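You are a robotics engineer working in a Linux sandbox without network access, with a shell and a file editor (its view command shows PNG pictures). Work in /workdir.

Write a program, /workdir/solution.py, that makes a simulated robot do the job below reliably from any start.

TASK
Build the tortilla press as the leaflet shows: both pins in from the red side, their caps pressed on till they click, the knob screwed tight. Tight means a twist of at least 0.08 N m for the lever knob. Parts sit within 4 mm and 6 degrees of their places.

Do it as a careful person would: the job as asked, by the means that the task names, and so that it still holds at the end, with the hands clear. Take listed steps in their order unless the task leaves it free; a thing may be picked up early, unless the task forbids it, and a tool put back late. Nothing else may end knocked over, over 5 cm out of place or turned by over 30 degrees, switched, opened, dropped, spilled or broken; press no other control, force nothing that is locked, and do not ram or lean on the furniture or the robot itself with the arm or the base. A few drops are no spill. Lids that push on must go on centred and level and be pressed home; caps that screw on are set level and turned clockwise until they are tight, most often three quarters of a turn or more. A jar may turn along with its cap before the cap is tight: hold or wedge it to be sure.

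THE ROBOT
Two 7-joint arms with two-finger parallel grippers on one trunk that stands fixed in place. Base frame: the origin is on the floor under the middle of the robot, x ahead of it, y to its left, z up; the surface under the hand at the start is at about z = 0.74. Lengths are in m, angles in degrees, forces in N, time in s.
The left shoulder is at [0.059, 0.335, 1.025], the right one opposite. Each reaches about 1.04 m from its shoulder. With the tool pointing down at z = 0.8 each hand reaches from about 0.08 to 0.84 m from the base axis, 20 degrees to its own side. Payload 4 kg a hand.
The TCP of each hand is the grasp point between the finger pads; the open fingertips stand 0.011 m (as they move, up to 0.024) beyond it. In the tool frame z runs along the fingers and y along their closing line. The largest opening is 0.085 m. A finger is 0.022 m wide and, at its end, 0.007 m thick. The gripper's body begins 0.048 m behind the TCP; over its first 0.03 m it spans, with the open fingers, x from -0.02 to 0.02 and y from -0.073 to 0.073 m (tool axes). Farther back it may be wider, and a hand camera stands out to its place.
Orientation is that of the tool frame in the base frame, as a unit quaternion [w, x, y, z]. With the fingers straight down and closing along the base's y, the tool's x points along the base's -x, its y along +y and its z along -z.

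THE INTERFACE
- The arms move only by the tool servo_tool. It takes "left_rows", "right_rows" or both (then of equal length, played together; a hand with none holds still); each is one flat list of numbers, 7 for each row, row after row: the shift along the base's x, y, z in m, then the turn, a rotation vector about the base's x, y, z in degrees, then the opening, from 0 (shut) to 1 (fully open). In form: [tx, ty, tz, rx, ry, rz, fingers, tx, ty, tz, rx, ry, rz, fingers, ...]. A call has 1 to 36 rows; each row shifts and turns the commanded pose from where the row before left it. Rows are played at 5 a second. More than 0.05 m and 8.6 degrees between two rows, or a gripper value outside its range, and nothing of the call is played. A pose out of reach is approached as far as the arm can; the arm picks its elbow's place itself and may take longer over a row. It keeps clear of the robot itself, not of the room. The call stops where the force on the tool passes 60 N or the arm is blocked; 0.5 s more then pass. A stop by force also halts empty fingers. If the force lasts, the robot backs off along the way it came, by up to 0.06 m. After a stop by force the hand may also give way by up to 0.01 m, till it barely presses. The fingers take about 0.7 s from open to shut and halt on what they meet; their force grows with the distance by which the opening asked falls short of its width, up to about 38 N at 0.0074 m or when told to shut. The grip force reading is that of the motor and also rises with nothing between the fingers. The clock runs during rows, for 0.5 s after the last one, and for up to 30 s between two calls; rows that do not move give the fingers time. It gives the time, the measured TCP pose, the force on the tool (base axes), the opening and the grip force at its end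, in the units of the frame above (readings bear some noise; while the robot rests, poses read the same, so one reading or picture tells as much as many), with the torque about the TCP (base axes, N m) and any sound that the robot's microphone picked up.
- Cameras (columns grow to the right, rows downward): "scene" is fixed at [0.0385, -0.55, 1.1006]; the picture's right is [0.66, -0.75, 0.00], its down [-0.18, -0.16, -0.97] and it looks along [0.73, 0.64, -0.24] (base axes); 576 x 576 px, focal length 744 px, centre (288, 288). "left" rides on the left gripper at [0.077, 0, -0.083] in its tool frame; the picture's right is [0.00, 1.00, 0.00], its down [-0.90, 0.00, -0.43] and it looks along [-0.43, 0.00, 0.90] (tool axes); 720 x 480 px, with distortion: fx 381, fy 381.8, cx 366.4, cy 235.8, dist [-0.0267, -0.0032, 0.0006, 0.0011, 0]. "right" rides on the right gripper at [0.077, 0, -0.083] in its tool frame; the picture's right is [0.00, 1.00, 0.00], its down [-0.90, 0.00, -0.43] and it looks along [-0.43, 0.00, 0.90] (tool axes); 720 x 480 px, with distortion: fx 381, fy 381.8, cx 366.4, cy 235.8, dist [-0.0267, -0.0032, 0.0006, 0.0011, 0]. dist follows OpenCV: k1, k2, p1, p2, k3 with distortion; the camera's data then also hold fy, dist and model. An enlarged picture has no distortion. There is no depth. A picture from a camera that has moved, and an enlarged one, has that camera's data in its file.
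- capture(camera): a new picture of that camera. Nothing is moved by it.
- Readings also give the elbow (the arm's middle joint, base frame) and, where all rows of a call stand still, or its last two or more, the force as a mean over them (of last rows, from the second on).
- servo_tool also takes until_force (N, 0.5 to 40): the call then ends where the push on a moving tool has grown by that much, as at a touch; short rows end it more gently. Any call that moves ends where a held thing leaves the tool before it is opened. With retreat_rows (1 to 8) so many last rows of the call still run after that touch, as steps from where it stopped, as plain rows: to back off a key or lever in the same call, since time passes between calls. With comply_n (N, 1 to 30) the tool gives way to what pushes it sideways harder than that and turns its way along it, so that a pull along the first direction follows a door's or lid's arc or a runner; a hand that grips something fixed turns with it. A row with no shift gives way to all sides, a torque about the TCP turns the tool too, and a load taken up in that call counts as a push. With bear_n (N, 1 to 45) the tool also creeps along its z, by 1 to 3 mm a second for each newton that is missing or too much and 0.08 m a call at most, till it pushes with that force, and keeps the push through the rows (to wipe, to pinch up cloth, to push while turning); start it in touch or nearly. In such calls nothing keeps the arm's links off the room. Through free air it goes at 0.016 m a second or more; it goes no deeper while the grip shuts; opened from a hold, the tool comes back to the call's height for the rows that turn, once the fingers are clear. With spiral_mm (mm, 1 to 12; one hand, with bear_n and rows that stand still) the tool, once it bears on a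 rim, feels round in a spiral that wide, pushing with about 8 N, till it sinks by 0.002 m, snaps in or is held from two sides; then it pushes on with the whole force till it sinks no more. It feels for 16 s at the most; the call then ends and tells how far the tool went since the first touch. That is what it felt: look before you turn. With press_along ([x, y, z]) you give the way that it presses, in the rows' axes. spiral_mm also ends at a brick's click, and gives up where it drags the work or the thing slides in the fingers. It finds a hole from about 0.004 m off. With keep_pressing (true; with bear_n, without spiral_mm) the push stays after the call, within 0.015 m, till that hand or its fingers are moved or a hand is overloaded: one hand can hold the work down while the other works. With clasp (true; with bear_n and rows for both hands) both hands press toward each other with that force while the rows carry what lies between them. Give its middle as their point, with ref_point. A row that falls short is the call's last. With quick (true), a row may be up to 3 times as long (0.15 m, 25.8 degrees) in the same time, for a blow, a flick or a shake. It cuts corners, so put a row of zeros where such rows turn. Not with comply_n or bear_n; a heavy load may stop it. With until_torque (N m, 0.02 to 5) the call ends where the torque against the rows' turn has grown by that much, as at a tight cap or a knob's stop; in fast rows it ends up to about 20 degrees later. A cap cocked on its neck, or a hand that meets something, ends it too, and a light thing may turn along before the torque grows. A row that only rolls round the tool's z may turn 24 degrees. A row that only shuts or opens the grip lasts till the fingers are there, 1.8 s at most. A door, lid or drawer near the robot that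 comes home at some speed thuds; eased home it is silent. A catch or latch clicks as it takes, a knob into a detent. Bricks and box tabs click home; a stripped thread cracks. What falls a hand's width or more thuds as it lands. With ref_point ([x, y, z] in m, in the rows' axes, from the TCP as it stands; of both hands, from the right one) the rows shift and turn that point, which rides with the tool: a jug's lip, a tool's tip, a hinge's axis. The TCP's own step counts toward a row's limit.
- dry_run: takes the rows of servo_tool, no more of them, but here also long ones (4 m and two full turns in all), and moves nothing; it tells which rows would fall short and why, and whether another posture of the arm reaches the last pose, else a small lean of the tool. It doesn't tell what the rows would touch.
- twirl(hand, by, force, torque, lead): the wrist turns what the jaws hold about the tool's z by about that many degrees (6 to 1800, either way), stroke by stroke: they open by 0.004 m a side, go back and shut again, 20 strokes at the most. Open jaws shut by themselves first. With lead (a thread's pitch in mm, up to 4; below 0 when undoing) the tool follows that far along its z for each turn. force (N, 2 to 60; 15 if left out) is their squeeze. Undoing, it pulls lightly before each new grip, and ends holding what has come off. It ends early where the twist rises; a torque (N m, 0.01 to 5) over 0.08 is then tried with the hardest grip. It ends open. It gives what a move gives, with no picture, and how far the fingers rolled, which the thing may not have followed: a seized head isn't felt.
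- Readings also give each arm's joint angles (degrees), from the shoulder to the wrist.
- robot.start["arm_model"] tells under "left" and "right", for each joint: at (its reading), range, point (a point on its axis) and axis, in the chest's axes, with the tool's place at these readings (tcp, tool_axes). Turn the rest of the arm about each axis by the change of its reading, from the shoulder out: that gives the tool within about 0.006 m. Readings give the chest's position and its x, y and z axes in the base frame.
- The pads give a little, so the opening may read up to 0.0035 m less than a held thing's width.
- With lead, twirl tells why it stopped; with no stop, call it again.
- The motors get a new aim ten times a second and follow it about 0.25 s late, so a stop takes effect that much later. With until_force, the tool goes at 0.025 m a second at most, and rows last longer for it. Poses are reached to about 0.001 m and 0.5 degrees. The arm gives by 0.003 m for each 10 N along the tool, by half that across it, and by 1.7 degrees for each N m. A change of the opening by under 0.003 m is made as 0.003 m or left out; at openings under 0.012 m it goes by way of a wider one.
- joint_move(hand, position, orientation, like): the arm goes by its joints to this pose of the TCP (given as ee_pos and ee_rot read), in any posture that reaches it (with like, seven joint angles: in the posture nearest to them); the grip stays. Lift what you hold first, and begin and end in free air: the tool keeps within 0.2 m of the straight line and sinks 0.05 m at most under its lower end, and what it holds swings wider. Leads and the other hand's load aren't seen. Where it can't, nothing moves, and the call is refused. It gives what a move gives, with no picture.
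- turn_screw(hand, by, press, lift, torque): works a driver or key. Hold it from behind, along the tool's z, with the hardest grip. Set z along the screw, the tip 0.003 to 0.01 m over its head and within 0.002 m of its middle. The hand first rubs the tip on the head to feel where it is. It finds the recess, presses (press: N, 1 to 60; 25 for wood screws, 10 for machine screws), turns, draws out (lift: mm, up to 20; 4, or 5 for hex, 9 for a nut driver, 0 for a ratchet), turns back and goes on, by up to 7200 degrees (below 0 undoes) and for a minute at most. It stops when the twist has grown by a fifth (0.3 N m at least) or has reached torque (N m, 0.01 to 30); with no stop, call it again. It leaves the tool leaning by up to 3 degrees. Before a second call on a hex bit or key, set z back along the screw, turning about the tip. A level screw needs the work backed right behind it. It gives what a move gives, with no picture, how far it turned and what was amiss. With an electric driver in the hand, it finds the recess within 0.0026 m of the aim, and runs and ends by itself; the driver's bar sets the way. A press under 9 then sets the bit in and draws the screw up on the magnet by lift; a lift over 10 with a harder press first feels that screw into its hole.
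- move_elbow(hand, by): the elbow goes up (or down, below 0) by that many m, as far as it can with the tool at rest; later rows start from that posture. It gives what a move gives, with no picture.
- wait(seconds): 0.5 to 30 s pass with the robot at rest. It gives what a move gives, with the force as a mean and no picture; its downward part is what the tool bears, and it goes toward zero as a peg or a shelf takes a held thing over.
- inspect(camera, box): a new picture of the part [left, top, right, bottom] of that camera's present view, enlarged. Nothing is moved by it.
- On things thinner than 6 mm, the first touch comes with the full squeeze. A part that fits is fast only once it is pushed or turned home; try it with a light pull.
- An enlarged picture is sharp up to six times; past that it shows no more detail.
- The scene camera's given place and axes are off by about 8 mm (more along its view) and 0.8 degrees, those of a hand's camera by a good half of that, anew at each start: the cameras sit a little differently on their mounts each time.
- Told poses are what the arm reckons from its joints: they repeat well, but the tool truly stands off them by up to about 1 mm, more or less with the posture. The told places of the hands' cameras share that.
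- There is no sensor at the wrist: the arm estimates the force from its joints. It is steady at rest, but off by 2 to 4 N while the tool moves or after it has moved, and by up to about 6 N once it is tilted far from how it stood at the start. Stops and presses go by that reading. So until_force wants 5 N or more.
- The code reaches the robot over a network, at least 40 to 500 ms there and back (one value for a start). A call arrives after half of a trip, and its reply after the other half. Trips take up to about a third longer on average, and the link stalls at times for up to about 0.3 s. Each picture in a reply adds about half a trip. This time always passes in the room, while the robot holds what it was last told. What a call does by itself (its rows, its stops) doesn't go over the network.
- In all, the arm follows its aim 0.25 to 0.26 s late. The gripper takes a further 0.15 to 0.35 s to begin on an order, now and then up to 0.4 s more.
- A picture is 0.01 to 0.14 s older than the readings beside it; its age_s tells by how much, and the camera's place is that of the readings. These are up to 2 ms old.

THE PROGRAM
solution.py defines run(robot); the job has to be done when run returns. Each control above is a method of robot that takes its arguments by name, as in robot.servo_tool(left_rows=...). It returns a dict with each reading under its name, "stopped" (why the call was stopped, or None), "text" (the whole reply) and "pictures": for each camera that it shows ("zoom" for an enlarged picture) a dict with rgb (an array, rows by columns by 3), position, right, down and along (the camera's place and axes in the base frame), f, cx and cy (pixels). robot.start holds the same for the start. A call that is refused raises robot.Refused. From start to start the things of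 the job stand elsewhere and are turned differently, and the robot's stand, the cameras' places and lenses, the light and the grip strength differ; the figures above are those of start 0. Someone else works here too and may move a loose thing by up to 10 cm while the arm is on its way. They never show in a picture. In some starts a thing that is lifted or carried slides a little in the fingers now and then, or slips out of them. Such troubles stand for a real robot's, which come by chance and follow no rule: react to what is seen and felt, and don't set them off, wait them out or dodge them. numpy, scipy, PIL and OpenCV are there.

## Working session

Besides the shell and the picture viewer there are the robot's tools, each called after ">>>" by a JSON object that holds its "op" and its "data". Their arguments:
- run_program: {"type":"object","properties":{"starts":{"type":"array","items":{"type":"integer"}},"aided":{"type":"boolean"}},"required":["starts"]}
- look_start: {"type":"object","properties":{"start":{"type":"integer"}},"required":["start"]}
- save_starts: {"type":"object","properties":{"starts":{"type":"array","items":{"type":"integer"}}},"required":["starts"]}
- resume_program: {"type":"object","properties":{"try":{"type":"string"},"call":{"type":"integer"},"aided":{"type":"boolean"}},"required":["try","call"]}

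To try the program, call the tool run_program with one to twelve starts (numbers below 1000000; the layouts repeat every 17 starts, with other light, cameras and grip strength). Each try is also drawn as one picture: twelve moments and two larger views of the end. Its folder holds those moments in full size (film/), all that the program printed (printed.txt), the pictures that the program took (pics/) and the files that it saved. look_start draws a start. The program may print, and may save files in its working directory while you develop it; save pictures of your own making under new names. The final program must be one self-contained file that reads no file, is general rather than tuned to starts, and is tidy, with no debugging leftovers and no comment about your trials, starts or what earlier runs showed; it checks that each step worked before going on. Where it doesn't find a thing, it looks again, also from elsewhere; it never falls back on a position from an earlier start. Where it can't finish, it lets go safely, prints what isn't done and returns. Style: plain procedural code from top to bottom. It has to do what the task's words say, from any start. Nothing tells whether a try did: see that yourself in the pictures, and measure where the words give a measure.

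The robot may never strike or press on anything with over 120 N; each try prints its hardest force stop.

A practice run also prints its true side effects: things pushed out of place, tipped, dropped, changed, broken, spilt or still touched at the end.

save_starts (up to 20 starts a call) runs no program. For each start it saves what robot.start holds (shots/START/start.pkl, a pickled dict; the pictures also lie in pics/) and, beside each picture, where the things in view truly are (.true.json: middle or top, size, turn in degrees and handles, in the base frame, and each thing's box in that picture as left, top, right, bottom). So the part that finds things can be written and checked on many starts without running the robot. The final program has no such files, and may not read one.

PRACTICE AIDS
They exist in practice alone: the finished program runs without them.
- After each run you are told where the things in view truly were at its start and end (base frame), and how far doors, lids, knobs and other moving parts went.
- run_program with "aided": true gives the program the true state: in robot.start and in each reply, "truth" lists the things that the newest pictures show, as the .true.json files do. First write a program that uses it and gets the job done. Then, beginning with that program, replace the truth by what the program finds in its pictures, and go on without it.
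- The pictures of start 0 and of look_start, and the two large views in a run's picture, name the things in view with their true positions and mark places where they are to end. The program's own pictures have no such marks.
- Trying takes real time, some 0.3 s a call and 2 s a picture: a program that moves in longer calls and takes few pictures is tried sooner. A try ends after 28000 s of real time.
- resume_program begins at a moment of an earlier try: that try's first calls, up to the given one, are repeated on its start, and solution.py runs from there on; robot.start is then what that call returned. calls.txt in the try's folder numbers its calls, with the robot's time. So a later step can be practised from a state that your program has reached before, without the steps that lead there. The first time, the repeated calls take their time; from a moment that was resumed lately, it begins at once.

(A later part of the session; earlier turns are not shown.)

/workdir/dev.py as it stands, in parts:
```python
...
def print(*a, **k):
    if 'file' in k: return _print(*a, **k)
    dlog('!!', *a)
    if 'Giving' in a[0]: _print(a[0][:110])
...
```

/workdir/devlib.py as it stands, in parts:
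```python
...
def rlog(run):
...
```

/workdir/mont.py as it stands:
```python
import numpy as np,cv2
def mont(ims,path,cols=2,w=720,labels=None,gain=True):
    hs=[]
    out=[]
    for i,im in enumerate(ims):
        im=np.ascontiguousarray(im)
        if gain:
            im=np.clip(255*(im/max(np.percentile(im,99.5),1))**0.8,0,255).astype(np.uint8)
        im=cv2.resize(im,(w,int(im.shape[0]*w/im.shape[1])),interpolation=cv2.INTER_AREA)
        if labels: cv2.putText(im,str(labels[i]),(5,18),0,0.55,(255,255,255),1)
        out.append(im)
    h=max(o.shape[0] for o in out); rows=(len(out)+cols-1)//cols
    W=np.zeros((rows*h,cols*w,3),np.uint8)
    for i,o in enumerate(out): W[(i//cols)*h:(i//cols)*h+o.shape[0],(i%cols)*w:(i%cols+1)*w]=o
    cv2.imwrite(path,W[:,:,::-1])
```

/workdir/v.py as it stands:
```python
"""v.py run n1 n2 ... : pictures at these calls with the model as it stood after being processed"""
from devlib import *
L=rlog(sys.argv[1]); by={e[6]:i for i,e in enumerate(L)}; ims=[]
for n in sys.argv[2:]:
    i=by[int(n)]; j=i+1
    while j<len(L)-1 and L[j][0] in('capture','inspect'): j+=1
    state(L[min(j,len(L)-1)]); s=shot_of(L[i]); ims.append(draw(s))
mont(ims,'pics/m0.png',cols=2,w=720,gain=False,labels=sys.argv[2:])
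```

View /workdir/runs/039_start56/film.png

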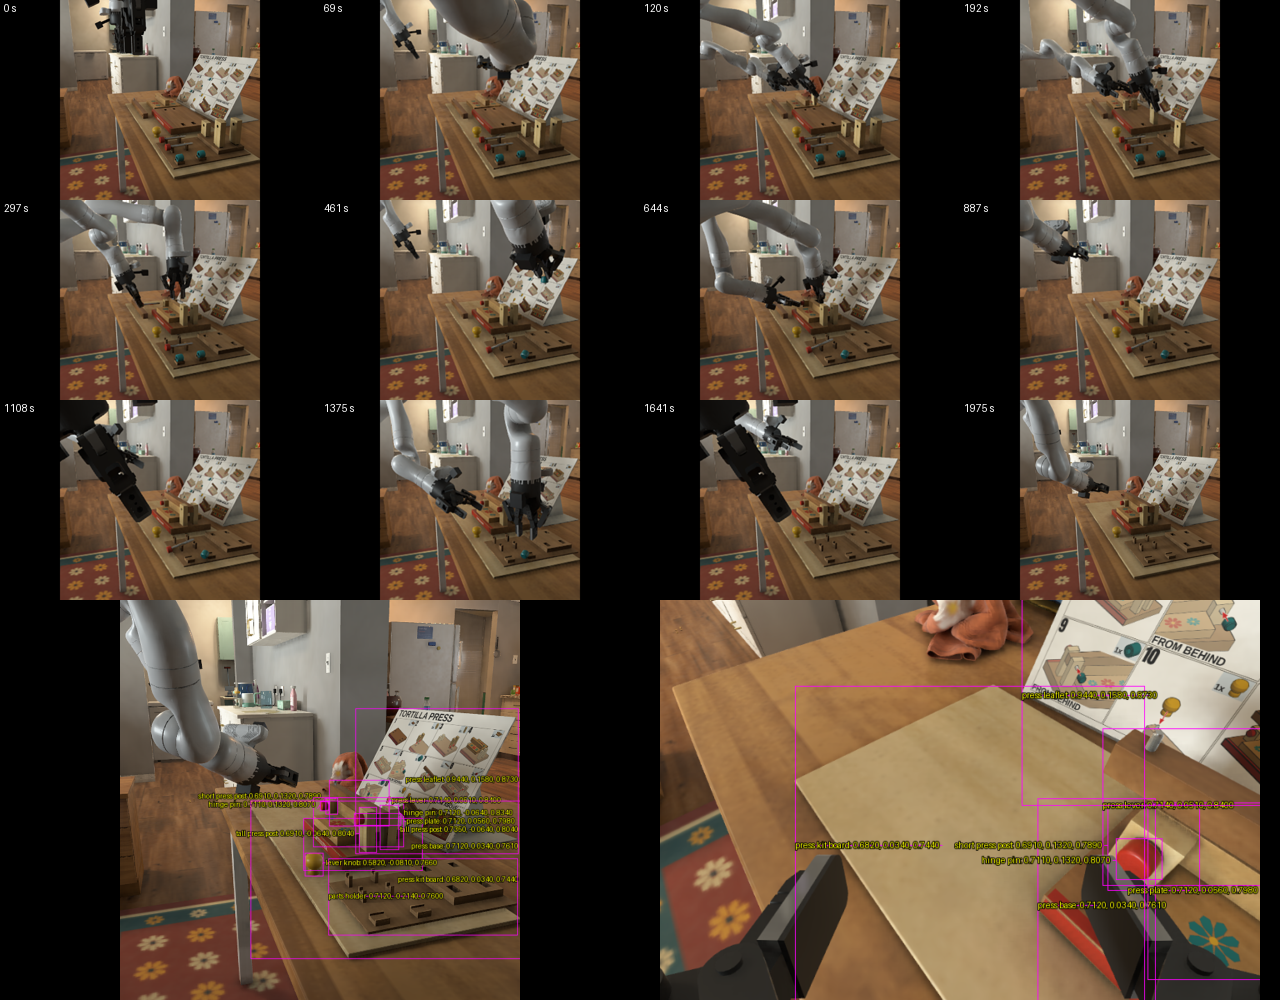

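```bash
cd /workdir && sed -n 738,746p runs/039_start56/dev.txt | cut -c1-220; python v.py 039_start56 480 483 488 501 505 512
```

```text
    is_done lever True
== mount pin 2 after call 476
    plan pin 2 right 20 pick [559.7, -210.7, 787.0] z [ 0.43  0.   -0.9 ] to PLACE z [ 0.42 -0.   -0.91]
  [477] 971s r [609.3, -54.1, 1000.7] F[1.0, -1.2, -1.7] w31.9
  [478] 976s r [560.3, -210.8, 1000.3] F[1.9, 0.0, -1.3] w31.9 q[16, 15, -2, 103, 14, 38, -27]
  [479] 978s r [559.1, -210.5, 836.9] F[1.7, -1.8, -0.2] w31.9
  [480] capture right
    settle holder 0.49 at [685.6, -213.8, 747.9, -0.0, -0.0, 0.1]
    settle holder 0.66 at [692.7, -213.6, 747.9, -0.0, -0.0, 0.2]
```

View /workdir/pics/m0.png

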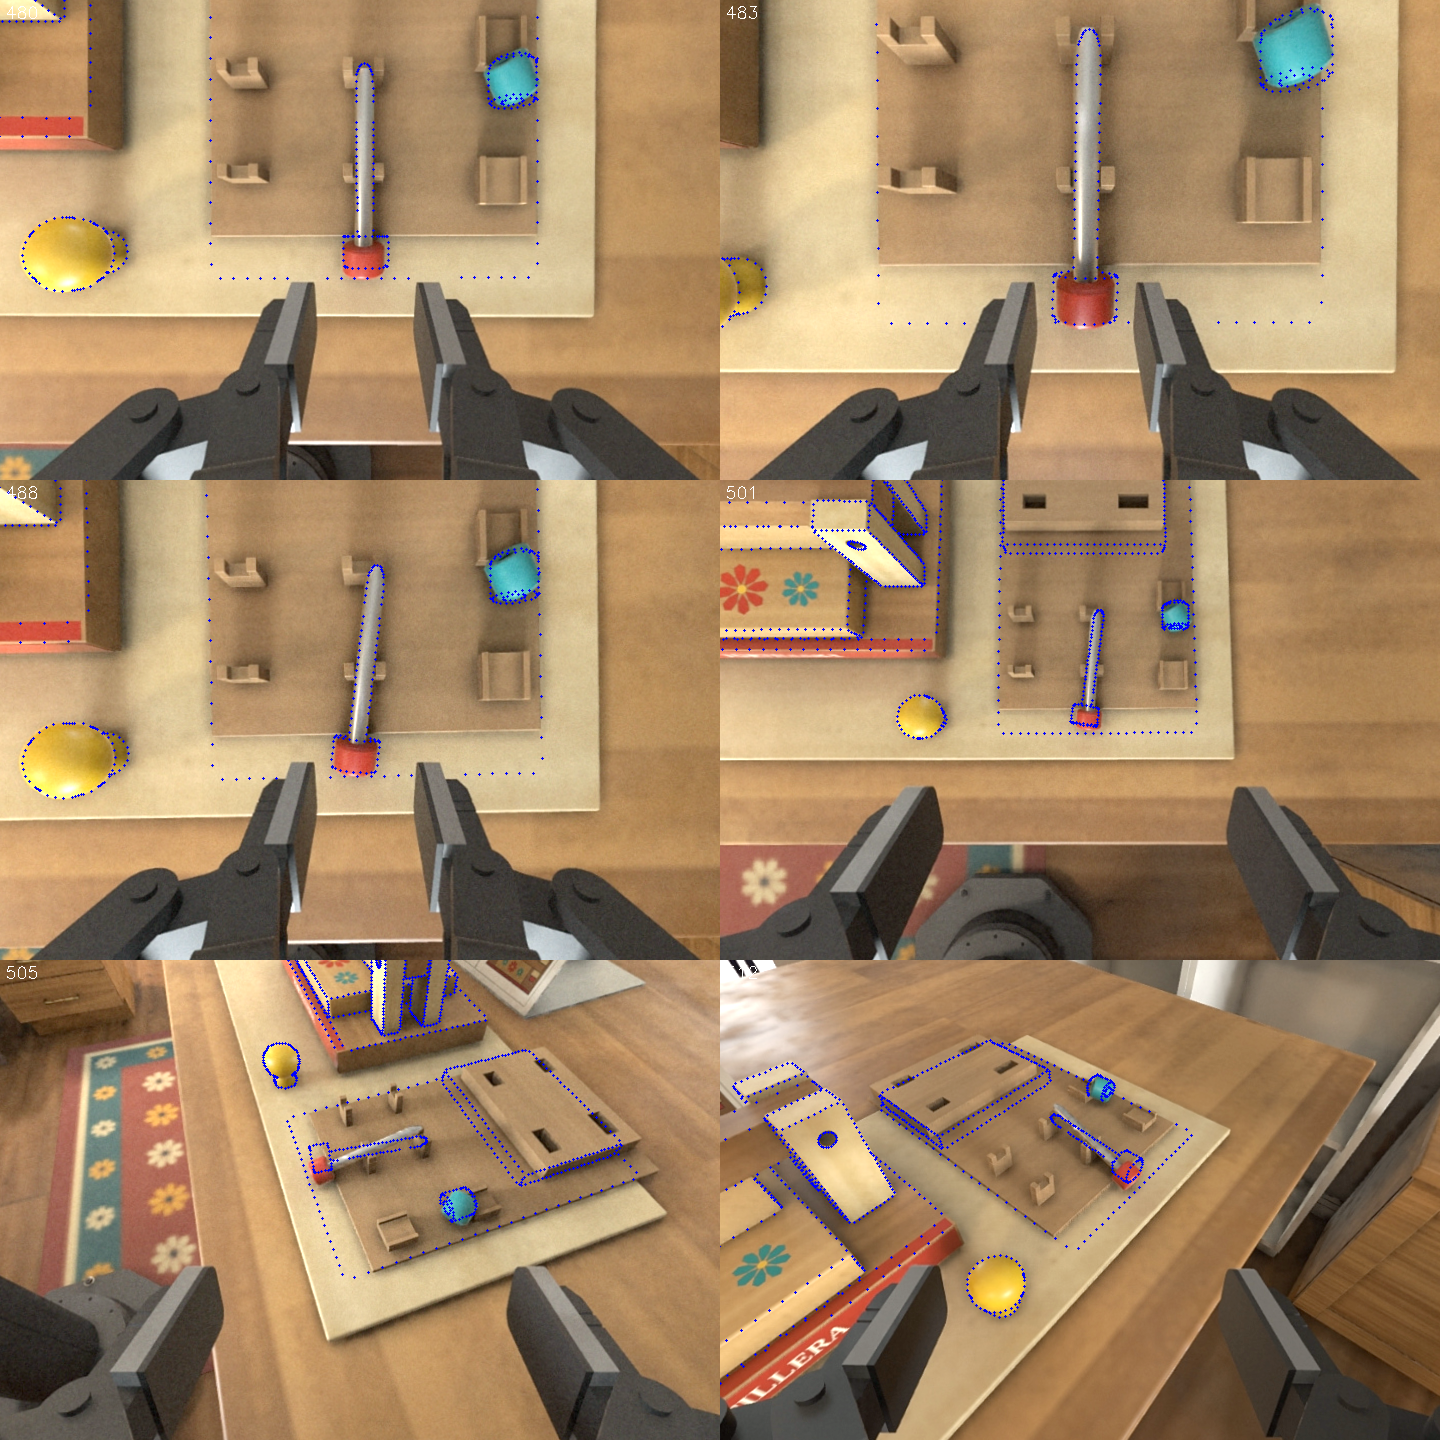

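```bash
cd /workdir && grep -n "settle holder\|== mount\|^!!" runs/039_start56/dev.txt | sed -n 1,75p | cut -c1-120; sed -n 396,440p runs/039_start56/dev.txt | cut -c1-170
```

```text
51:    settle holder 0.89 at [682.4, -214.5, 748.0, -0.0, 0.0, -0.0]
55:== mount short post 1 after call 32
61:    settle holder 0.93 at [682.9, -214.7, 748.0, 0.0, 0.0, 0.0]
67:    settle holder 0.93 at [682.7, -214.7, 748.0, -0.0, 0.0, 0.0]
102:== mount short post 2 after call 58
106:    settle holder 0.97 at [682.8, -214.7, 747.9, -0.0, 0.0, -0.1]
112:    settle holder 0.97 at [683.1, -214.6, 747.9, 0.0, 0.0, -0.1]
141:== mount tall post 1 after call 79
147:    settle holder 0.96 at [682.7, -214.9, 747.8, -0.0, 0.0, 0.0]
153:    settle holder 0.9 at [682.5, -215.1, 747.9, -0.0, 0.0, 0.1]
185:== mount tall post 2 after call 103
189:    settle holder 0.95 at [682.8, -214.9, 748.0, -0.0, -0.0, -0.1]
195:    settle holder 0.95 at [682.4, -215.2, 747.8, -0.0, 0.0, -0.1]
225:== mount plate after call 125
273:== mount pin 1 after call 154
279:    settle holder 0.85 at [682.3, -214.7, 747.8, 0.0, -0.0, -0.1]
280:    settle holder 0.85 at [682.2, -214.7, 747.8, 0.0, -0.0, -0.1]
286:    settle holder 0.85 at [682.6, -215.2, 748.0, -0.0, -0.0, -0.1]
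287:    settle holder 0.85 at [682.6, -215.3, 748.0, -0.0, 0.0, -0.2]
332:== mount cap 1 after call 186
336:    settle holder 0.91 at [683.0, -215.3, 747.9, 0.0, -0.0, -0.3]
342:    settle holder 0.87 at [683.5, -215.0, 747.9, -0.0, -0.0, -0.1]
343:    settle holder 0.86 at [683.6, -215.1, 748.0, -0.0, -0.0, -0.1]
350:!! Starting afresh, as the cap 1 slipped out of the right hand.
370:    settle holder 0.33 at [684.4, -213.7, 747.9, -0.0, -0.0, 0.2]
371:    settle holder 0.4 at [689.3, -213.7, 747.9, -0.0, 0.0, 0.2]
372:    settle holder 0.45 at [695.6, -213.8, 747.9, -0.0, -0.0, -0.1]
438:!! Starting afresh, as the cap 1 is not where it was.
458:    settle holder 0.35 at [686.6, -213.7, 748.0, -0.0, -0.0, 0.1]
459:    settle holder 0.39 at [687.7, -213.6, 748.0, -0.0, 0.0, 0.2]
460:    settle holder 0.39 at [687.8, -213.6, 748.0, -0.0, 0.0, 0.1]
570:== mount lever after call 359
585:!! Starting afresh, as the lever slipped out of the left hand.
608:    settle holder 0.0 at [683.6, -215.1, 748.0, 0.0, 0.0, -0.1]
609:    settle holder 0.0 at [683.6, -215.1, 748.0, 0.0, 0.0, -0.1]
610:    settle holder 0.5 at [640.7, -174.0, 748.0, 0.0, 0.0, 0.3]
647:!! Starting afresh, as the lever slipped out of the left hand.
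669:    settle holder 0.0 at [683.6, -215.1, 748.0, 0.0, 0.0, -0.1]
670:    settle holder 0.0 at [683.6, -215.1, 748.0, 0.0, 0.0, -0.1]
671:    settle holder 0.52 at [641.4, -172.9, 748.0, -0.0, -0.0, 1.1]
739:== mount pin 2 after call 476
745:    settle holder 0.49 at [685.6, -213.8, 747.9, -0.0, -0.0, 0.1]
746:    settle holder 0.66 at [692.7, -213.6, 747.9, -0.0, -0.0, 0.2]
747:    settle holder 0.69 at [692.4, -213.6, 747.9, 0.0, -0.0, 0.2]
753:    settle holder 0.53 at [691.4, -213.6, 748.0, -0.0, 0.0, -0.3]
754:    settle holder 0.59 at [691.6, -211.6, 747.9, -0.0, -0.0, 1.3]
755:    settle holder 0.58 at [691.5, -213.6, 748.0, -0.0, 0.0, -0.4]
762:    settle holder 0.51 at [691.9, -213.3, 747.8, -0.0, -0.0, 0.2]
763:    settle holder 0.53 at [694.0, -213.3, 747.8, 0.0, -0.0, 0.2]
764:    settle holder 0.57 at [694.1, -213.2, 747.8, -0.0, -0.0, 0.3]
770:    settle holder 0.61 at [693.1, -213.7, 747.8, 0.0, -0.0, -0.0]
771:    settle holder 0.65 at [693.6, -213.2, 747.7, -0.0, -0.0, 0.3]
772:    settle holder 0.66 at [693.5, -213.3, 747.7, -0.0, -0.0, 0.3]
777:!! Starting afresh, as the pin 2 cannot be gripped that way.
797:    settle holder 0.36 at [692.6, -213.0, 747.9, -0.0, -0.0, -0.2]
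798:    settle holder 0.5 at [698.3, -213.2, 748.0, -0.0, 0.0, -0.0]
799:    settle holder 0.51 at [702.5, -213.2, 747.9, -0.1, -0.0, -0.0]
800:    settle holder 0.47 at [702.5, -213.2, 747.9, -0.0, -0.0, -0.0]
852:    settle holder 0.38 at [694.3, -213.2, 748.0, -0.0, -0.0, 0.1]
853:    settle holder 0.44 at [698.9, -213.2, 748.0, -0.0, 0.0, 0.1]
854:    settle holder 0.81 at [713.1, -213.2, 747.8, 0.0, 0.0, 0.2]
945:== mount cap 2 after call 596
951:    settle holder 0.47 at [713.6, -213.0, 748.0, 0.0, -0.0, 0.4]
952:    settle holder 0.58 at [713.7, -213.1, 747.9, 0.0, -0.0, 0.3]
953:    settle holder 0.56 at [713.8, -213.0, 748.0, 0.0, -0.0, 0.4]
955:!! Starting afresh, as the cap 2 is not where it was.
976:    settle holder 0.82 at [713.7, -213.0, 747.9, 0.0, 0.0, 0.2]
977:    settle holder 0.84 at [713.9, -212.9, 747.7, -0.0, 0.1, 0.2]
1024:!! Starting afresh, as the cap 2 slipped out of the right hand.
1045:    settle holder 0.96 at [713.7, -213.9, 747.7, -0.0, 0.1, 0.2]
1075:    settle holder 0.96 at [713.7, -213.7, 747.6, -0.0, 0.1, 0.3]
1100:    settle holder 0.86 at [712.6, -212.3, 748.2, -0.1, 0.0, 0.2]
1101:    settle holder 0.86 at [712.6, -212.3, 748.2, -0.1, 0.0, 0.2]
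1155:    settle holder 0.9 at [713.5, -213.0, 747.7, -0.0, 0.0, 0.3]
1229:    settle holder 0.8 at [712.2, -214.2, 747.9, -0.0, -0.0, 0.3]
    confirm cap 1 True at [715.0, -272.4, 752.7, -7.4, -4.5, 179.7] zaxis [-0.08 -0.05  1.  ]
    is_done cap 1 False
    plan cap 1 right 20 pick [699.0, -283.6, 785.5] z [ 0.63  0.45 -0.64] to [598.9, 48.5, 758.0, -100.8, 41.8, 100.8] z [ 0.5  -0.5  -0.71]
  [230] 438s r [420.9, -500.1, 1000.2] F[-0.1, -0.5, -1.7] w32.3
  [231] 441s r [698.9, -283.1, 1000.6] F[-0.5, -1.2, 0.0] w32.3 q[-45, 41, -55, 97, -4, 16, 50]
  [232] 443s r [698.5, -283.7, 834.8] F[0.8, -0.5, 0.4] w32.3
  [233] inspect right
    settle cap 1 0.79 at [714.6, -272.4, 752.6, 2.9, -4.7, -0.1]
  [234] 444s r [699.2, -283.9, 823.5] F[-0.5, -0.9, 1.4] w32.3
  [235] 447s r [699.5, -284.0, 784.5] F[0.0, -2.1, 1.0] w32.3
    feel left 1.1
  [236] capture right
    settle cap 1 0.67 at [714.8, -272.9, 752.8, 2.9, -4.7, -0.1]
  [237] 448s r [699.2, -285.2, 784.8] F[-0.6, -1.0, 0.7] w32.3
  [238] 450s r [699.2, -285.1, 785.0] F[-0.4, -1.2, 0.5] w18.7
  [239] 451s r [698.7, -285.0, 808.5] F[0.4, -0.9, -1.6] w18.7
  [240] 453s l [599.7, -137.1, 999.6] F[0.2, -2.6, 0.1] w85.1
  [241] 457s l [419.8, 500.4, 1000.3] F[0.0, -1.6, -0.4] w85.1 q[-52, 1, -12, 123, -33, 36, 64]
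  [242] 458s l [419.7, 499.5, 999.0] F[0.0, -1.0, -0.1] w85.1
  [243] 461s r [698.2, -284.9, 999.2] F[0.0, -1.6, -1.3] w18.7
  REFUSED joint_move it found no way there; nothing moved
  [244] 465s r [574.2, 72.5, 1000.0] F[-1.2, 0.5, -2.6] w18.7 q[52, 58, -16, 39, 57, 98, 73]
  [245] 469s r [573.7, 72.1, 803.7] F[-1.7, 0.2, -1.9] w18.5 q[51, 69, -16, 52, 59, 82, 56]
  [246] capture right
    settle cap 1 0.83 inhand [-0.3, -0.1, 1.1, 0.0, 0.3, -0.0]
  [247] 471s r [574.9, 71.7, 789.4] F[-0.6, 0.6, -1.4] w18.5
  [248] 473s r [575.1, 71.7, 774.7] F[-1.0, 0.4, 3.3] w18.5
    feel left 1.9
  [249] 474s r [575.0, 71.8, 772.8] F[-2.0, -0.3, -1.2] w29.9
  [250] 476s r [574.9, 71.9, 818.0] F[-1.1, -0.3, -3.4] w29.9
  [251] capture right
    settle cap 1 0.72 at [600.7, 49.2, 758.6, -102.2, 40.7, 101.8]
  [252] 478s r [574.1, 71.6, 999.5] F[-0.7, 0.9, -2.9] w29.9
  [253] 484s r [419.7, -500.3, 999.8] F[-0.4, 0.1, -1.9] w29.9 q[-44, 1, -4, 124, -33, 36, 63]
  [254] 485s r [420.7, -500.3, 1000.9] F[0.0, 0.4, -3.0] w29.9
    is_done cap 1 False
    plan cap 1 right 20 pick [590.0, 53.1, 779.6] z [-0.11  0.37 -0.92] to PLACE z [ 0.34  0.38 -0.86]
  [255] 487s r [420.7, -500.1, 1001.1] F[0.1, 1.3, -1.4] w33.2
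  [256] 492s r [582.7, 45.8, 1000.7] F[-0.6, -0.3, -0.1] w33.2 q[4, 65, -84, 48, 49, 88, 83]
  [257] 494s r [582.7, 45.4, 828.6] F[1.4, 1.2, -0.4] w33.2
  [258] inspect right
    settle cap 1 0.58 at [600.5, 49.7, 758.5, -102.5, 40.3, 102.0]
!! Starting afresh, as the cap 1 is not where it was.
  [259] 496s l [419.3, 499.1, 1028.9] F[0.2, -2.1, -0.8] w85.1
  [260] 497s r [582.8, 45.6, 859.6] F[0.1, 1.3, -2.8] w33.2
```

```bash
cd /workdir && for s in 56 75 77 72; do echo "-- $s"; n=$(grep -n "== mount cap 1" runs/039_start$s/dev.txt | cut -d: -f1); sed -n "$n,+21p" runs/039_start$s/dev.txt | cut -c1-150 | grep -v "settle cap\|inspect\|capture\|feel left"; grep "settle holder" runs/039_start$s/dev.txt | tail -1; done; cat > t_cb.py <<'E'
from devlib import *
L=rlog(sys.argv[1]); by={e[6]:i for i,e in enumerate(L)}
for n in range(int(sys.argv[2]),int(sys.argv[3])):
    e=L[by[n]]
    print(n,e[0],{k:(np.round(np.reshape(v,(-1,7))*[1000,1000,1000,1,1,1,85],1).tolist() if 'rows' in k else v) for k,v in e[1].items()})
E
python t_cb.py 039_start56 192 199
```

```text
-- 56
== mount cap 1 after call 186
    plan cap 1 right 20 pick [588.2, -276.3, 789.5] z [ 0.34 -0.   -0.94] to PLACE z [ 0.34  0.38 -0.86]
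  [187] 327s r [587.7, -275.9, 839.7] F[-0.7, -0.4, -0.2] w31.7 q[7, 33, 1, 108, 5, 19, -11]
    settle holder 0.91 at [683.0, -215.3, 747.9, 0.0, -0.0, -0.3]
  [189] 328s r [587.9, -276.5, 827.8] F[-1.1, -1.0, 0.4] w31.7
  [190] 331s r [588.4, -275.8, 789.6] F[-0.8, -0.3, 0.8] w31.7
    settle holder 0.87 at [683.5, -215.0, 747.9, -0.0, -0.0, -0.1]
    settle holder 0.86 at [683.6, -215.1, 748.0, -0.0, -0.0, -0.1]
  [192] 332s r [587.2, -276.7, 787.2] F[-0.2, 0.1, 1.4] w31.7
  [193] 334s r [587.6, -276.2, 787.6] F[0.5, 0.2, 1.4] w20.0
  [194] 335s r [587.5, -276.4, 812.0] F[0.3, 0.8, -3.3] w20.0
  INJECTED DROP
  [195] 339s r [664.7, -276.1, 831.6] F[-0.5, -0.8, -0.6] w0.0
!! Starting afresh, as the cap 1 slipped out of the right hand.
  [196] 341s l [590.2, 261.1, 884.7] F[-0.7, -3.6, -0.5] w85.1
  [197] 342s r [665.1, -276.0, 861.9] F[0.5, 0.0, -1.2] w0.0
  [198] 344s l [589.9, 260.6, 1000.3] F[1.0, -1.7, 1.1] w85.1
    settle holder 0.0 at [711.9, -214.5, 748.0, 0.0, 0.0, 0.3]
-- 75
== mount cap 1 after call 227
    plan cap 1 right 20 pick [585.5, -241.5, 789.3] z [ 0.34 -0.   -0.94] to PLACE z [ 0.34  0.38 -0.86]
  [228] 430s r [584.8, -241.3, 839.4] F[1.6, 1.0, 0.4] w31.2 q[11, 34, -1, 108, 14, 20, -25]
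    settle holder 0.86 at [680.8, -180.6, 748.0, -0.0, 0.0, 0.0]
    settle holder 0.88 at [680.6, -180.4, 748.0, -0.0, -0.0, 0.1]
  [230] 431s r [585.7, -241.2, 827.3] F[1.9, 1.3, 1.3] w31.6
  [231] 434s r [585.2, -241.0, 787.8] F[1.3, 0.4, 2.4] w31.2
    settle holder 0.9 at [680.9, -180.5, 748.0, 0.0, 0.0, 0.0]
  [233] 435s r [585.6, -240.7, 788.6] F[1.1, 0.5, 2.5] w31.2
  [234] 437s r [585.6, -240.7, 788.5] F[1.1, 0.6, 2.5] w19.9
  [235] 438s r [585.7, -241.0, 812.7] F[1.7, 0.5, 1.8] w19.9
  [236] 442s r [777.6, -242.5, 812.4] F[1.3, 1.3, 1.7] w19.9 q[5, 56, -7, 65, 13, 40, -16]
  INJECTED DROP
  [237] 445s r [777.5, -242.8, 867.1] F[1.9, 0.7, 0.1] w0.0 heard: thud, thud
!! Starting afresh, as the cap 1 slipped out of the right hand.
  [238] 446s l [588.0, 296.9, 881.2] F[4.5, -1.0, 1.9] w84.6
  [239] 448s r [777.4, -243.1, 897.5] F[3.4, 0.8, 0.9] w0.0
    settle holder 0.0 at [680.7, -173.0, 748.0, 0.0, 0.0, -0.8]
-- 77
== mount cap 1 after call 238
    plan cap 1 right 20 pick [585.4, -240.4, 789.2] z [ 0.34 -0.   -0.94] to PLACE z [ 0.34  0.38 -0.86]
  [239] 449s r [584.2, -240.3, 838.6] F[-1.4, -0.9, -0.3] w31.6 q[10, 34, -2, 108, 16, 20, -26]
    settle holder 0.9 at [680.4, -179.1, 748.1, 0.0, 0.0, 0.2]
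  [241] 450s r [584.0, -239.8, 826.5] F[-1.4, -1.2, 3.0] w31.6
  [242] 453s r [584.0, -240.2, 788.8] F[-0.9, 0.0, -0.1] w31.6
    settle holder 0.87 at [681.1, -179.9, 747.9, 0.0, -0.0, -0.1]
    settle holder 0.88 at [681.1, -180.0, 748.0, -0.0, -0.0, -0.0]
  [244] 455s r [584.1, -240.2, 788.9] F[-0.8, 0.0, 0.0] w19.9
  [245] 456s r [583.6, -240.5, 812.7] F[0.4, -1.4, -1.4] w19.9
  INJECTED DROP
  [246] 460s r [660.7, -240.3, 832.9] F[-2.1, -1.0, -1.2] w0.0
!! Starting afresh, as the cap 1 slipped out of the right hand.
  [247] 461s l [589.3, 296.7, 882.8] F[-0.9, 0.7, -0.1] w85.0
  [248] 463s r [660.5, -240.8, 863.1] F[-1.9, -1.4, -2.3] w0.0
  [249] 464s l [589.4, 296.6, 999.6] F[-1.3, -0.5, 1.4] w85.0
  [250] 469s l [419.8, 500.8, 1000.7] F[1.0, 0.4, 0.1] w85.0 q[-54, 1, -14, 123, -33, 36, 63]
    settle holder 0.86 at [679.8, -180.1, 747.8, 0.0, 0.1, -0.1]
-- 72
== mount cap 1 after call 187
    plan cap 1 right 20 pick [585.4, -240.4, 789.2] z [ 0.34  0.   -0.94] to PLACE z [ 0.34  0.38 -0.86]
  [188] 344s r [585.0, -240.9, 838.6] F[-0.1, -0.1, 0.8] w31.5 q[11, 34, -1, 108, 14, 19, -24]
    settle holder 0.82 at [681.0, -179.8, 748.0, 0.0, 0.0, -0.0]
    settle holder 0.84 at [681.1, -179.9, 748.0, 0.0, -0.0, -0.1]
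  [190] 346s r [585.5, -241.2, 826.9] F[-0.2, -1.4, 2.1] w31.5
  [191] 348s r [584.3, -240.9, 788.1] F[1.3, -2.0, 1.1] w31.5
    settle holder 0.8 at [680.8, -179.6, 747.9, 0.0, -0.0, 0.1]
    settle holder 0.82 at [680.8, -179.5, 747.9, -0.0, -0.0, 0.2]
  [193] 350s r [584.8, -240.9, 788.4] F[0.5, -0.3, 0.2] w31.5
  [194] 352s r [584.8, -240.9, 788.5] F[0.6, -0.3, 0.3] w19.9
  [195] 353s r [585.4, -241.0, 812.7] F[1.1, -0.7, -1.5] w19.9
  INJECTED DROP
  [196] 357s r [662.0, -240.9, 822.1] F[1.6, -0.3, -0.1] w0.0
!! Starting afresh, as the cap 1 slipped out of the right hand.
  [197] 358s l [586.7, 295.3, 883.2] F[1.6, -2.0, -0.2] w85.1
  [198] 359s r [661.6, -241.0, 852.2] F[-0.6, -0.6, -0.4] w0.0
    settle holder 0.94 at [680.3, -179.8, 747.8, 0.0, 0.0, 0.1]
192 servo_tool {'right_rows': [[-0.7, 0.2, -1.8, -0.1, -0.0, -0.2, 32.0]]}
193 servo_tool {'right_rows': [[0.0, 0.0, 0.0, 0.0, 0.0, 0.0, 0.0]]}
194 servo_tool {'right_rows': [[0.0, -0.0, 6.0, 0.0, -0.0, -0.0, 0.0], [0.0, -0.0, 6.0, 0.0, -0.0, -0.0, 0.0], [0.0, -0.0, 6.0, 0.0, -0.0, -0.0, 0.0], [0.0, -0.0, 6.0, 0.0, -0.0, -0.0, 0.0]]}
195 servo_tool {'right_rows': [[0.0, 0.0, 0.0, 0.0, 0.0, 0.0, 0.0]]}
196 servo_tool {'left_rows': [[-0.1, -0.1, 10.0, -0.0, -0.0, -0.1, 85.0], [-0.1, -0.1, 10.0, -0.0, -0.0, -0.1, 85.0], [-0.1, -0.1, 10.0, -0.0, -0.0, -0.1, 85.0]]}
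197 servo_tool {'right_rows': [[0.0, -0.0, 15.0, 0.0, -0.0, -0.0, 0.0], [0.0, -0.0, 15.0, 0.0, -0.0, -0.0, 0.0]]}
198 servo_tool {'left_rows': [[-0.0, -0.1, 38.5, -0.0, 0.0, 0.0, 85.0], [-0.0, -0.1, 38.5, -0.0, 0.0, 0.0, 85.0], [-0.0, -0.1, 38.5, -0.0, 0.0, 0.0, 85.0], [0.0, 0.0, 0.0, 0.0, 0.0, 0.0, 85.0], [0.0, 0.0, 0.0, 0.0, 0.0, -0.0, 85.0]]}
```

```bash
cd /workdir && grep -n "capture" runs/039_start56/dev.txt | awk -F'[][]' '$2>650{printf "%s ",$2}'; python v.py 039_start56 655 659 666 671 675 682
```

```text
655 659 666 671 675 682 687 691 695 714 718 725 760 764 768 804 808 815 
```

View /workdir/pics/m0.png

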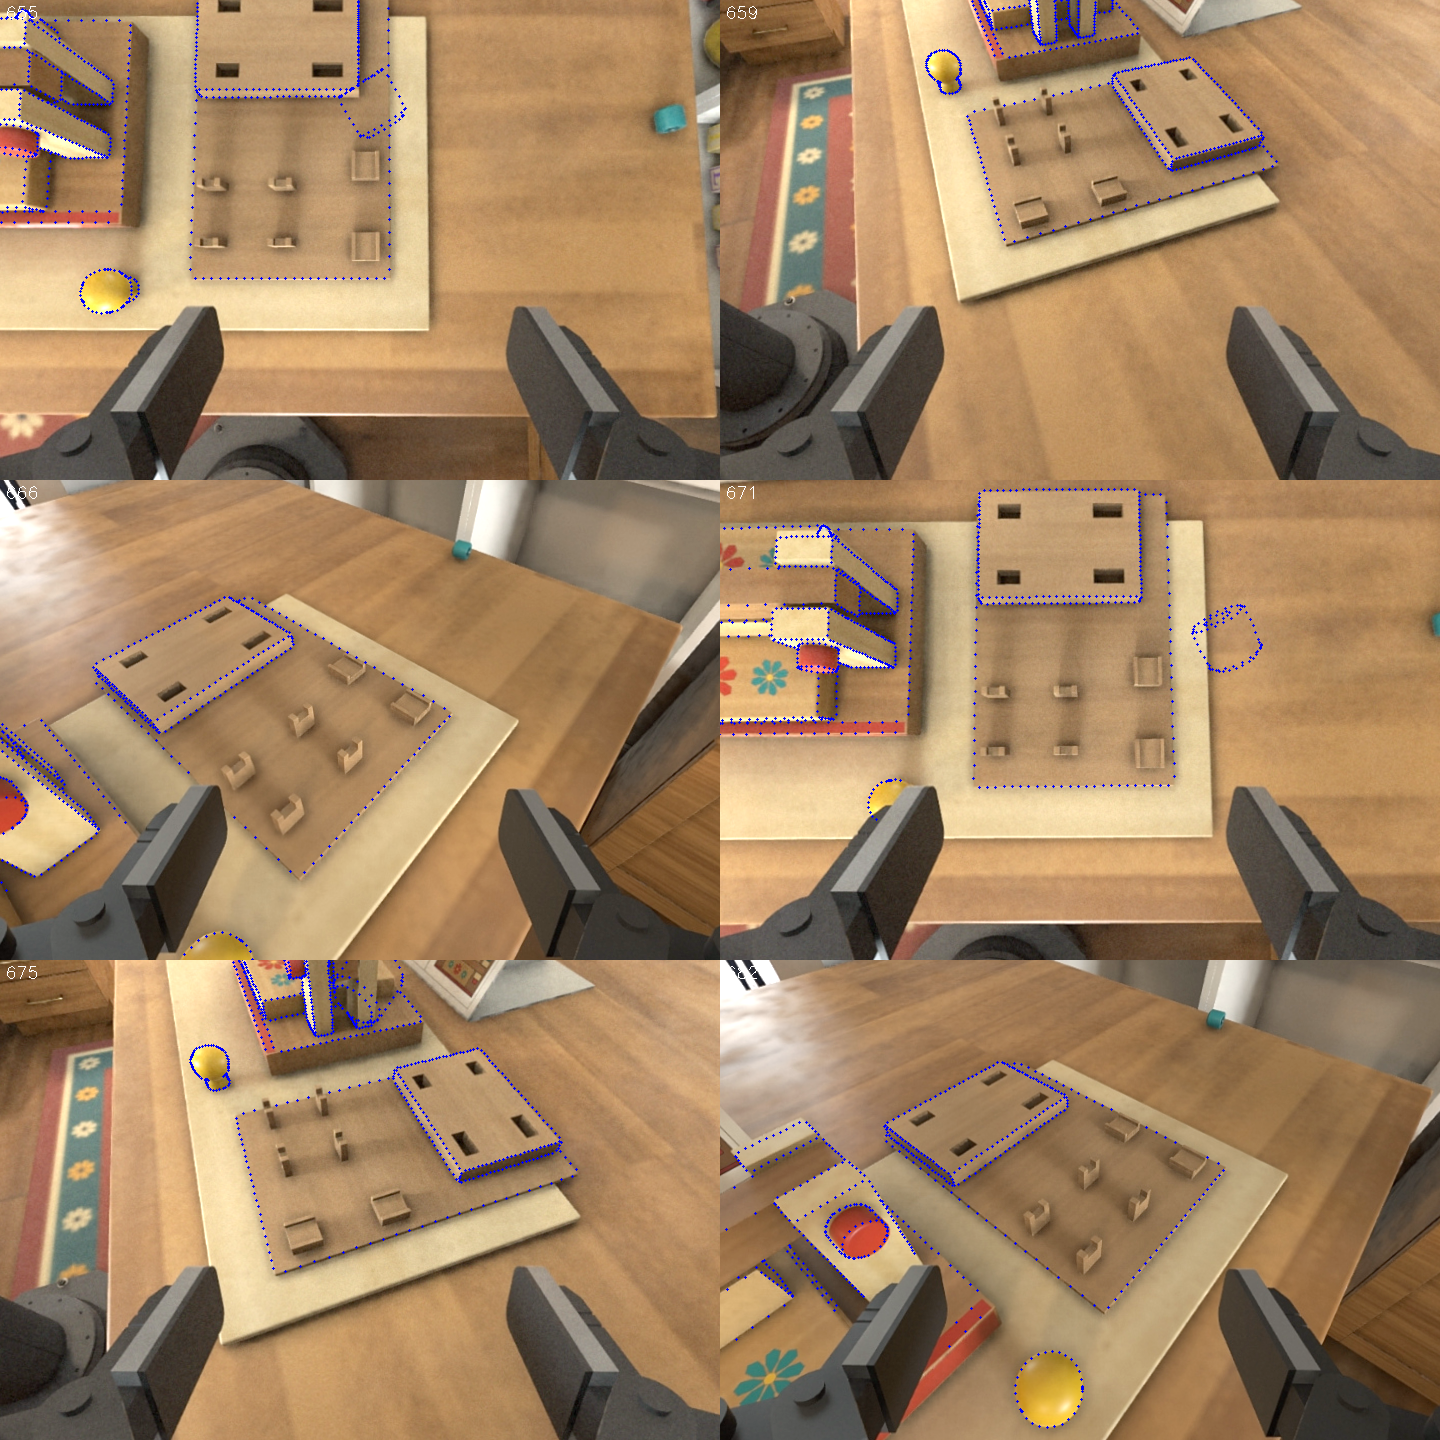

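```bash
cd /workdir && cat ed.py; cat runs/038_start77/printed.txt; sed -n 30,62p runs/038_start77/calls.txt | cut -c1-220; echo; sed -n 30,50p runs/039_start77/calls.txt | cut -c1-200; sed -n 52,85p runs/039_start77/dev.txt | cut -c1-200
```

```text
def sub(f,*pairs):
    f='/workdir/'+f; s=open(f).read()
    for a,b in pairs:
        assert a in s,(f,a)
        s=s.replace(a,b)
    open(f,'w').write(s)
def cut(f,a,b,new):
    f='/workdir/'+f; s=open(f).read(); i=s.index(a); j=s.index(b,i) if b else len(s); open(f,'w').write(s[:i]+new+s[j:])
Starting afresh, as the right hand cannot reach its place.
Trying again, as the right hand cannot reach its place.
30 75.7 s joint_move
31 77.4 s servo_tool
32 77.7 s capture
33 92.7 s servo_tool
34 92.9 s capture
35 93.3 s capture
36 98.0 s servo_tool
37 98.2 s capture
38 98.6 s capture
39 103.9 s servo_tool
40 104.2 s inspect
41 105.5 s servo_tool
42 107.8 s servo_tool
43 108.1 s capture
44 109.4 s servo_tool
45 111.2 s servo_tool
46 112.8 s servo_tool
47 115.9 s servo_tool
48 118.1 s servo_tool
49 126.4 s joint_move
50 128.0 s servo_tool
51 129.0 s servo_tool
52 129.9 s servo_tool
53 130.9 s servo_tool
54 132.3 s servo_tool
55 133.8 s servo_tool
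56 135.8 s servo_tool
57 136.9 s servo_tool
58 137.9 s servo_tool
59 138.8 s servo_tool
60 140.2 s servo_tool
61 143.5 s servo_tool
62 143.7 s capture

30 75.1 s joint_move
31 76.9 s servo_tool
32 77.2 s capture
33 92.4 s servo_tool
34 92.7 s capture
35 93.1 s capture
36 96.2 s servo_tool
37 98.4 s joint_move
38 100.3 s servo_tool
39 100.6 s inspect
40 101.9 s servo_tool
41 104.3 s servo_tool
42 104.5 s capture
43 106.8 s servo_tool
44 108.4 s servo_tool
45 112.0 s servo_tool
46 116.9 s servo_tool
47 118.3 s servo_tool
48 123.2 s joint_move
49 125.3 s servo_tool
50 125.7 s capture
    settle holder 0.9 at [680.2, -179.2, 747.9, -0.0, 0.0, -0.1]
    settle plate 0.87 at [725.6, 310.5, 748.2, 0.0, 0.0, -0.3]
    settle lever 0.6 at [594.1, 281.4, 748.0, 0.0, -0.0, 0.1]
  [33] 92s l [606.9, 219.8, 981.5] F[0.6, 0.6, -0.3] w85.0 q[16, 22, 2, 97, 9, 37, -20] r [604.9, -159.1, 980.5] F[-0.1, -0.9, 0.0] w85.0 q[14, 25, -13, 94, 23, 41, -39]
  [34] capture left
  [35] capture right
    settle lever 0.83 at [590.7, 281.6, 747.9, -0.0, 0.0, 0.0]
    settle knob 0.79 at [580.0, -44.4, 748.0, -0.0, 0.0, -0.1]
== mount short post 1 after call 35
    plan short post 1 right 32 pick [773.1, -129.3, 812.4] z [ 0.61 -0.   -0.79] to PLACE z [ 0.62 -0.   -0.79]
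  [36] 96s r [604.0, -158.6, 998.7] F[-0.4, -1.7, -0.7] w44.5
  [37] 98s r [773.5, -129.5, 1000.0] F[-4.4, -2.4, -1.8] w44.5 q[27, 39, 12, 70, 8, 36, -26]
  [38] 100s r [772.0, -128.4, 861.2] F[-1.7, -3.2, 0.0] w44.5
  [39] inspect right
    settle holder 0.93 at [679.6, -179.6, 748.0, 0.0, 0.0, 0.0]
    settle short post 1 0.91 at [779.7, -129.7, 772.0, 0.1, 0.1, -0.3]
  [40] 102s r [771.4, -129.8, 851.4] F[-0.1, -3.0, -0.4] w44.5
  [41] 104s r [771.2, -129.1, 814.1] F[0.1, -1.9, 0.5] w44.5
    feel left 0.9
  [42] capture right
    settle holder 0.97 at [679.6, -179.5, 748.0, 0.0, 0.0, -0.1]
    settle short post 1 0.91 at [779.8, -129.6, 772.2, -0.2, 0.3, -0.2]
  [43] 107s r [771.1, -129.4, 814.3] F[-0.4, -1.7, 0.0] w32.0
  [44] 108s r [770.7, -129.8, 838.7] F[-1.4, -2.2, -2.2] w32.0
  [45] 112s l [420.9, 499.2, 999.3] F[1.1, 1.0, 0.8] w85.0 q[-28, 1, 12, 124, -33, 37, 64]
  [46] 117s r [722.2, 168.0, 851.7] F[-1.1, -2.1, 0.5] w32.0 q[55, 68, 27, 42, 4, 46, -52]
  [47] 118s l [420.9, 499.2, 999.3] F[1.1, 1.0, 0.6] w85.0
  [48] 123s l [656.3, 298.6, 1000.0] F[-1.1, 0.3, 1.2] w85.0 q[-63, 74, -78, 93, -6, 33, 88]
  [49] 125s l [656.0, 297.3, 853.0] F[-1.1, 2.0, 3.1] w85.0
  [50] capture left
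    settle base 0.9 at [709.8, 70.4, 773.7, 0.0, -0.0, -0.2]
  [51] inspect right
  [52] inspect left
    settle base 0.88 at [709.8, 70.4, 773.7, 0.0, -0.0, -0.2]
```

```bash
cd /workdir && cat > solution.py <<'E'
def run(robot):
    print(robot.start['text'][:900])
E
```

```text
(no output)
```

>>> {"op": "resume_program", "data": {"try": "038_start77", "call": 47}}

```text
start 77: the program ran to its end; ended at 116 s after 0 calls; force stops 0; side effects: tp short0 is still touched; picture: runs/040_start77/film.png
truly, at the start (base frame, m): press base middle [0.71, 0.07, 0.761], turned -90.0 degrees; short press post middle [0.78, -0.13, 0.785], turned -90.0 degrees; short press post middle [0.725, -0.13, 0.785], turned -90.0 degrees; tall press post middle [0.78, -0.21, 0.8], turned -90.0 degrees; tall press post middle [0.725, -0.21, 0.8], turned -90.0 degrees; press plate middle [0.725, 0.326, 0.772], turned -90.0 degrees; press lever middle [0.59, 0.282, 0.766], turned -90.0 degrees; hinge pin middle [0.61, -0.121, 0.77], turned -90.0 degrees; hinge pin middle [0.61, -0.176, 0.77], turned -90.0 degrees; pin cap middle [0.649, -0.241, 0.768], turned -90.0 degrees; pin cap middle [0.584, -0.241, 0.768], turned -90.0 degrees; lever knob middle [0.58, -0.045, 0.766], turned -90.0 degrees; press kit board middle [0.68, 0.07, 0.744], turned -90.0 degrees; parts holder middle [0.68, -0.18, 0.76], turned -90.0 degrees
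truly, at the end (base frame, m): press base middle [0.71, 0.07, 0.761], turned -90.0 degrees; short press post middle [0.755, 0.017, 0.824], turned -90.0 degrees; short press post middle [0.725, -0.13, 0.785], turned -90.0 degrees; tall press post middle [0.78, -0.21, 0.8], turned -90.0 degrees; tall press post middle [0.725, -0.21, 0.8], turned -90.0 degrees; press plate middle [0.725, 0.327, 0.772], turned -90.0 degrees; press lever middle [0.59, 0.282, 0.766], turned -90.0 degrees; hinge pin middle [0.61, -0.121, 0.77], turned -90.0 degrees; hinge pin middle [0.61, -0.176, 0.77], turned -90.0 degrees; pin cap middle [0.649, -0.241, 0.768], turned -90.0 degrees; pin cap middle [0.584, -0.241, 0.768], turned -90.0 degrees; lever knob middle [0.58, -0.045, 0.766], turned -90.0 degrees; press kit board middle [0.68, 0.07, 0.744], turned -90.0 degrees; parts holder middle [0.68, -0.18, 0.76], turned -90.0 degrees; press leaflet middle [0.959, 0.158, 0.873], turned -95.0 degrees
clock: 115.9
left_ee_pos: [0.4912, 0.2799, 0.9423]
left_ee_rot: [0.0, 0.924, -0.001, 0.383]
left_contact_force: [0.1, 1.1, -1.1]
left_ft_torque: [-0.07, -0.19, -0.3]
left_grip_width: 0.085
left_grip_force: 0.1
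left_joint angles: [64.6, 15.0, 62.7, 144.0, 24.6, -18.1, -34.8]
left_elbow: [0.1168, 0.2311, 1.4301]
right_ee_pos: [0.7477, 0.0179, 0.8516]
right_ee_rot: [0.002, 0.946, -0.007, 0.325]
right_contact_force: [-2.6, -1.1, 1.3]
right_ft_torque: [0.15, -0.13, 0.1]
right_grip_width: 0.0324
right_grip_force: 32.8
right_joint angles: [65.4, 83.6, 94.9, 69.5, 91.6, -58.9, -175.6]
right_elbow: [0.2461, 0.0461, 1.0649]
right hand out of reach, approached as far as the arm can: row 11 (row 11: joint 7 at its end (1 is at the shoulder); short by 0.018 m and 0.0 degrees)
right joints allow a turn about the tool's z of: [0.0, -350.0]
chest position: [0.0001, -0.0, 1.0249]
chest axes: [[1.0, 0.000
```

>>> {"op": "resume_program", "data": {"try": "038_start77", "call": 50}}

```text
start 77: the program ran to its end; ended at 128 s after 0 calls; force stops 0; side effects: tp short0 is still touched; picture: runs/041_start77/film.png
truly, at the start (base frame, m): press base middle [0.71, 0.07, 0.761], turned -90.0 degrees; short press post middle [0.78, -0.13, 0.785], turned -90.0 degrees; short press post middle [0.725, -0.13, 0.785], turned -90.0 degrees; tall press post middle [0.78, -0.21, 0.8], turned -90.0 degrees; tall press post middle [0.725, -0.21, 0.8], turned -90.0 degrees; press plate middle [0.725, 0.326, 0.772], turned -90.0 degrees; press lever middle [0.59, 0.282, 0.766], turned -90.0 degrees; hinge pin middle [0.61, -0.121, 0.77], turned -90.0 degrees; hinge pin middle [0.61, -0.176, 0.77], turned -90.0 degrees; pin cap middle [0.649, -0.241, 0.768], turned -90.0 degrees; pin cap middle [0.584, -0.241, 0.768], turned -90.0 degrees; lever knob middle [0.58, -0.045, 0.766], turned -90.0 degrees; press kit board middle [0.68, 0.07, 0.744], turned -90.0 degrees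; parts holder middle [0.68, -0.18, 0.76], turned -90.0 degrees
truly, at the end (base frame, m): press base middle [0.71, 0.07, 0.761], turned -90.0 degrees; short press post middle [0.755, 0.017, 0.824], turned -90.0 degrees; short press post middle [0.725, -0.13, 0.785], turned -90.0 degrees; tall press post middle [0.78, -0.21, 0.8], turned -90.0 degrees; tall press post middle [0.725, -0.21, 0.8], turned -90.0 degrees; press plate middle [0.725, 0.327, 0.772], turned -90.0 degrees; press lever middle [0.59, 0.282, 0.766], turned -90.0 degrees; hinge pin middle [0.61, -0.121, 0.77], turned -90.0 degrees; hinge pin middle [0.61, -0.176, 0.77], turned -90.0 degrees; pin cap middle [0.649, -0.241, 0.768], turned -90.0 degrees; pin cap middle [0.584, -0.241, 0.768], turned -90.0 degrees; lever knob middle [0.58, -0.045, 0.766], turned -90.0 degrees; press kit board middle [0.68, 0.07, 0.744], turned -90.0 degrees; parts holder middle [0.68, -0.18, 0.76], turned -90.0 degrees; press leaflet middle [0.959, 0.158, 0.873], turned -95.0 degrees
clock: 128.0
left_ee_pos: [0.4207, 0.5006, 1.0]
left_ee_rot: [-0.001, 0.967, -0.001, 0.256]
left_contact_force: [0.8, 0.0, 0.1]
left_mean force: [0.84, 0.06, 0.1]
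left_ft_torque: [-0.11, -0.03, -0.03]
left_grip_width: 0.085
left_grip_force: 0.1
left_joint angles: [-16.3, 0.5, 23.7, 123.8, -32.5, 36.6, 63.2]
left_elbow: [0.0639, 0.3369, 1.446]
right_ee_pos: [0.7478, 0.0178, 0.8516]
right_ee_rot: [0.003, 0.946, -0.007, 0.325]
right_contact_force: [-2.0, -1.3, 1.1]
right_mean force: [-2.06, -1.33, 1.13]
right_ft_torque: [0.25, -0.21, 0.09]
right_grip_width: 0.032
right_grip_force: 32.9
right_joint angles: [65.4, 83.6, 94.8, 69.4, 91.7, -58.9, -175.7]
right_elbow: [0.2461, 0.046, 1.066]
left joints allow a turn about the tool's z of: [110.0, -240.0]
chest position: [0.0001, -0.0, 1.0249]
chest axes: [[1.0, 0.0, 0.0], [0.0, 1.0, 0.0], [0.0, 0.0, 1.0]]
```

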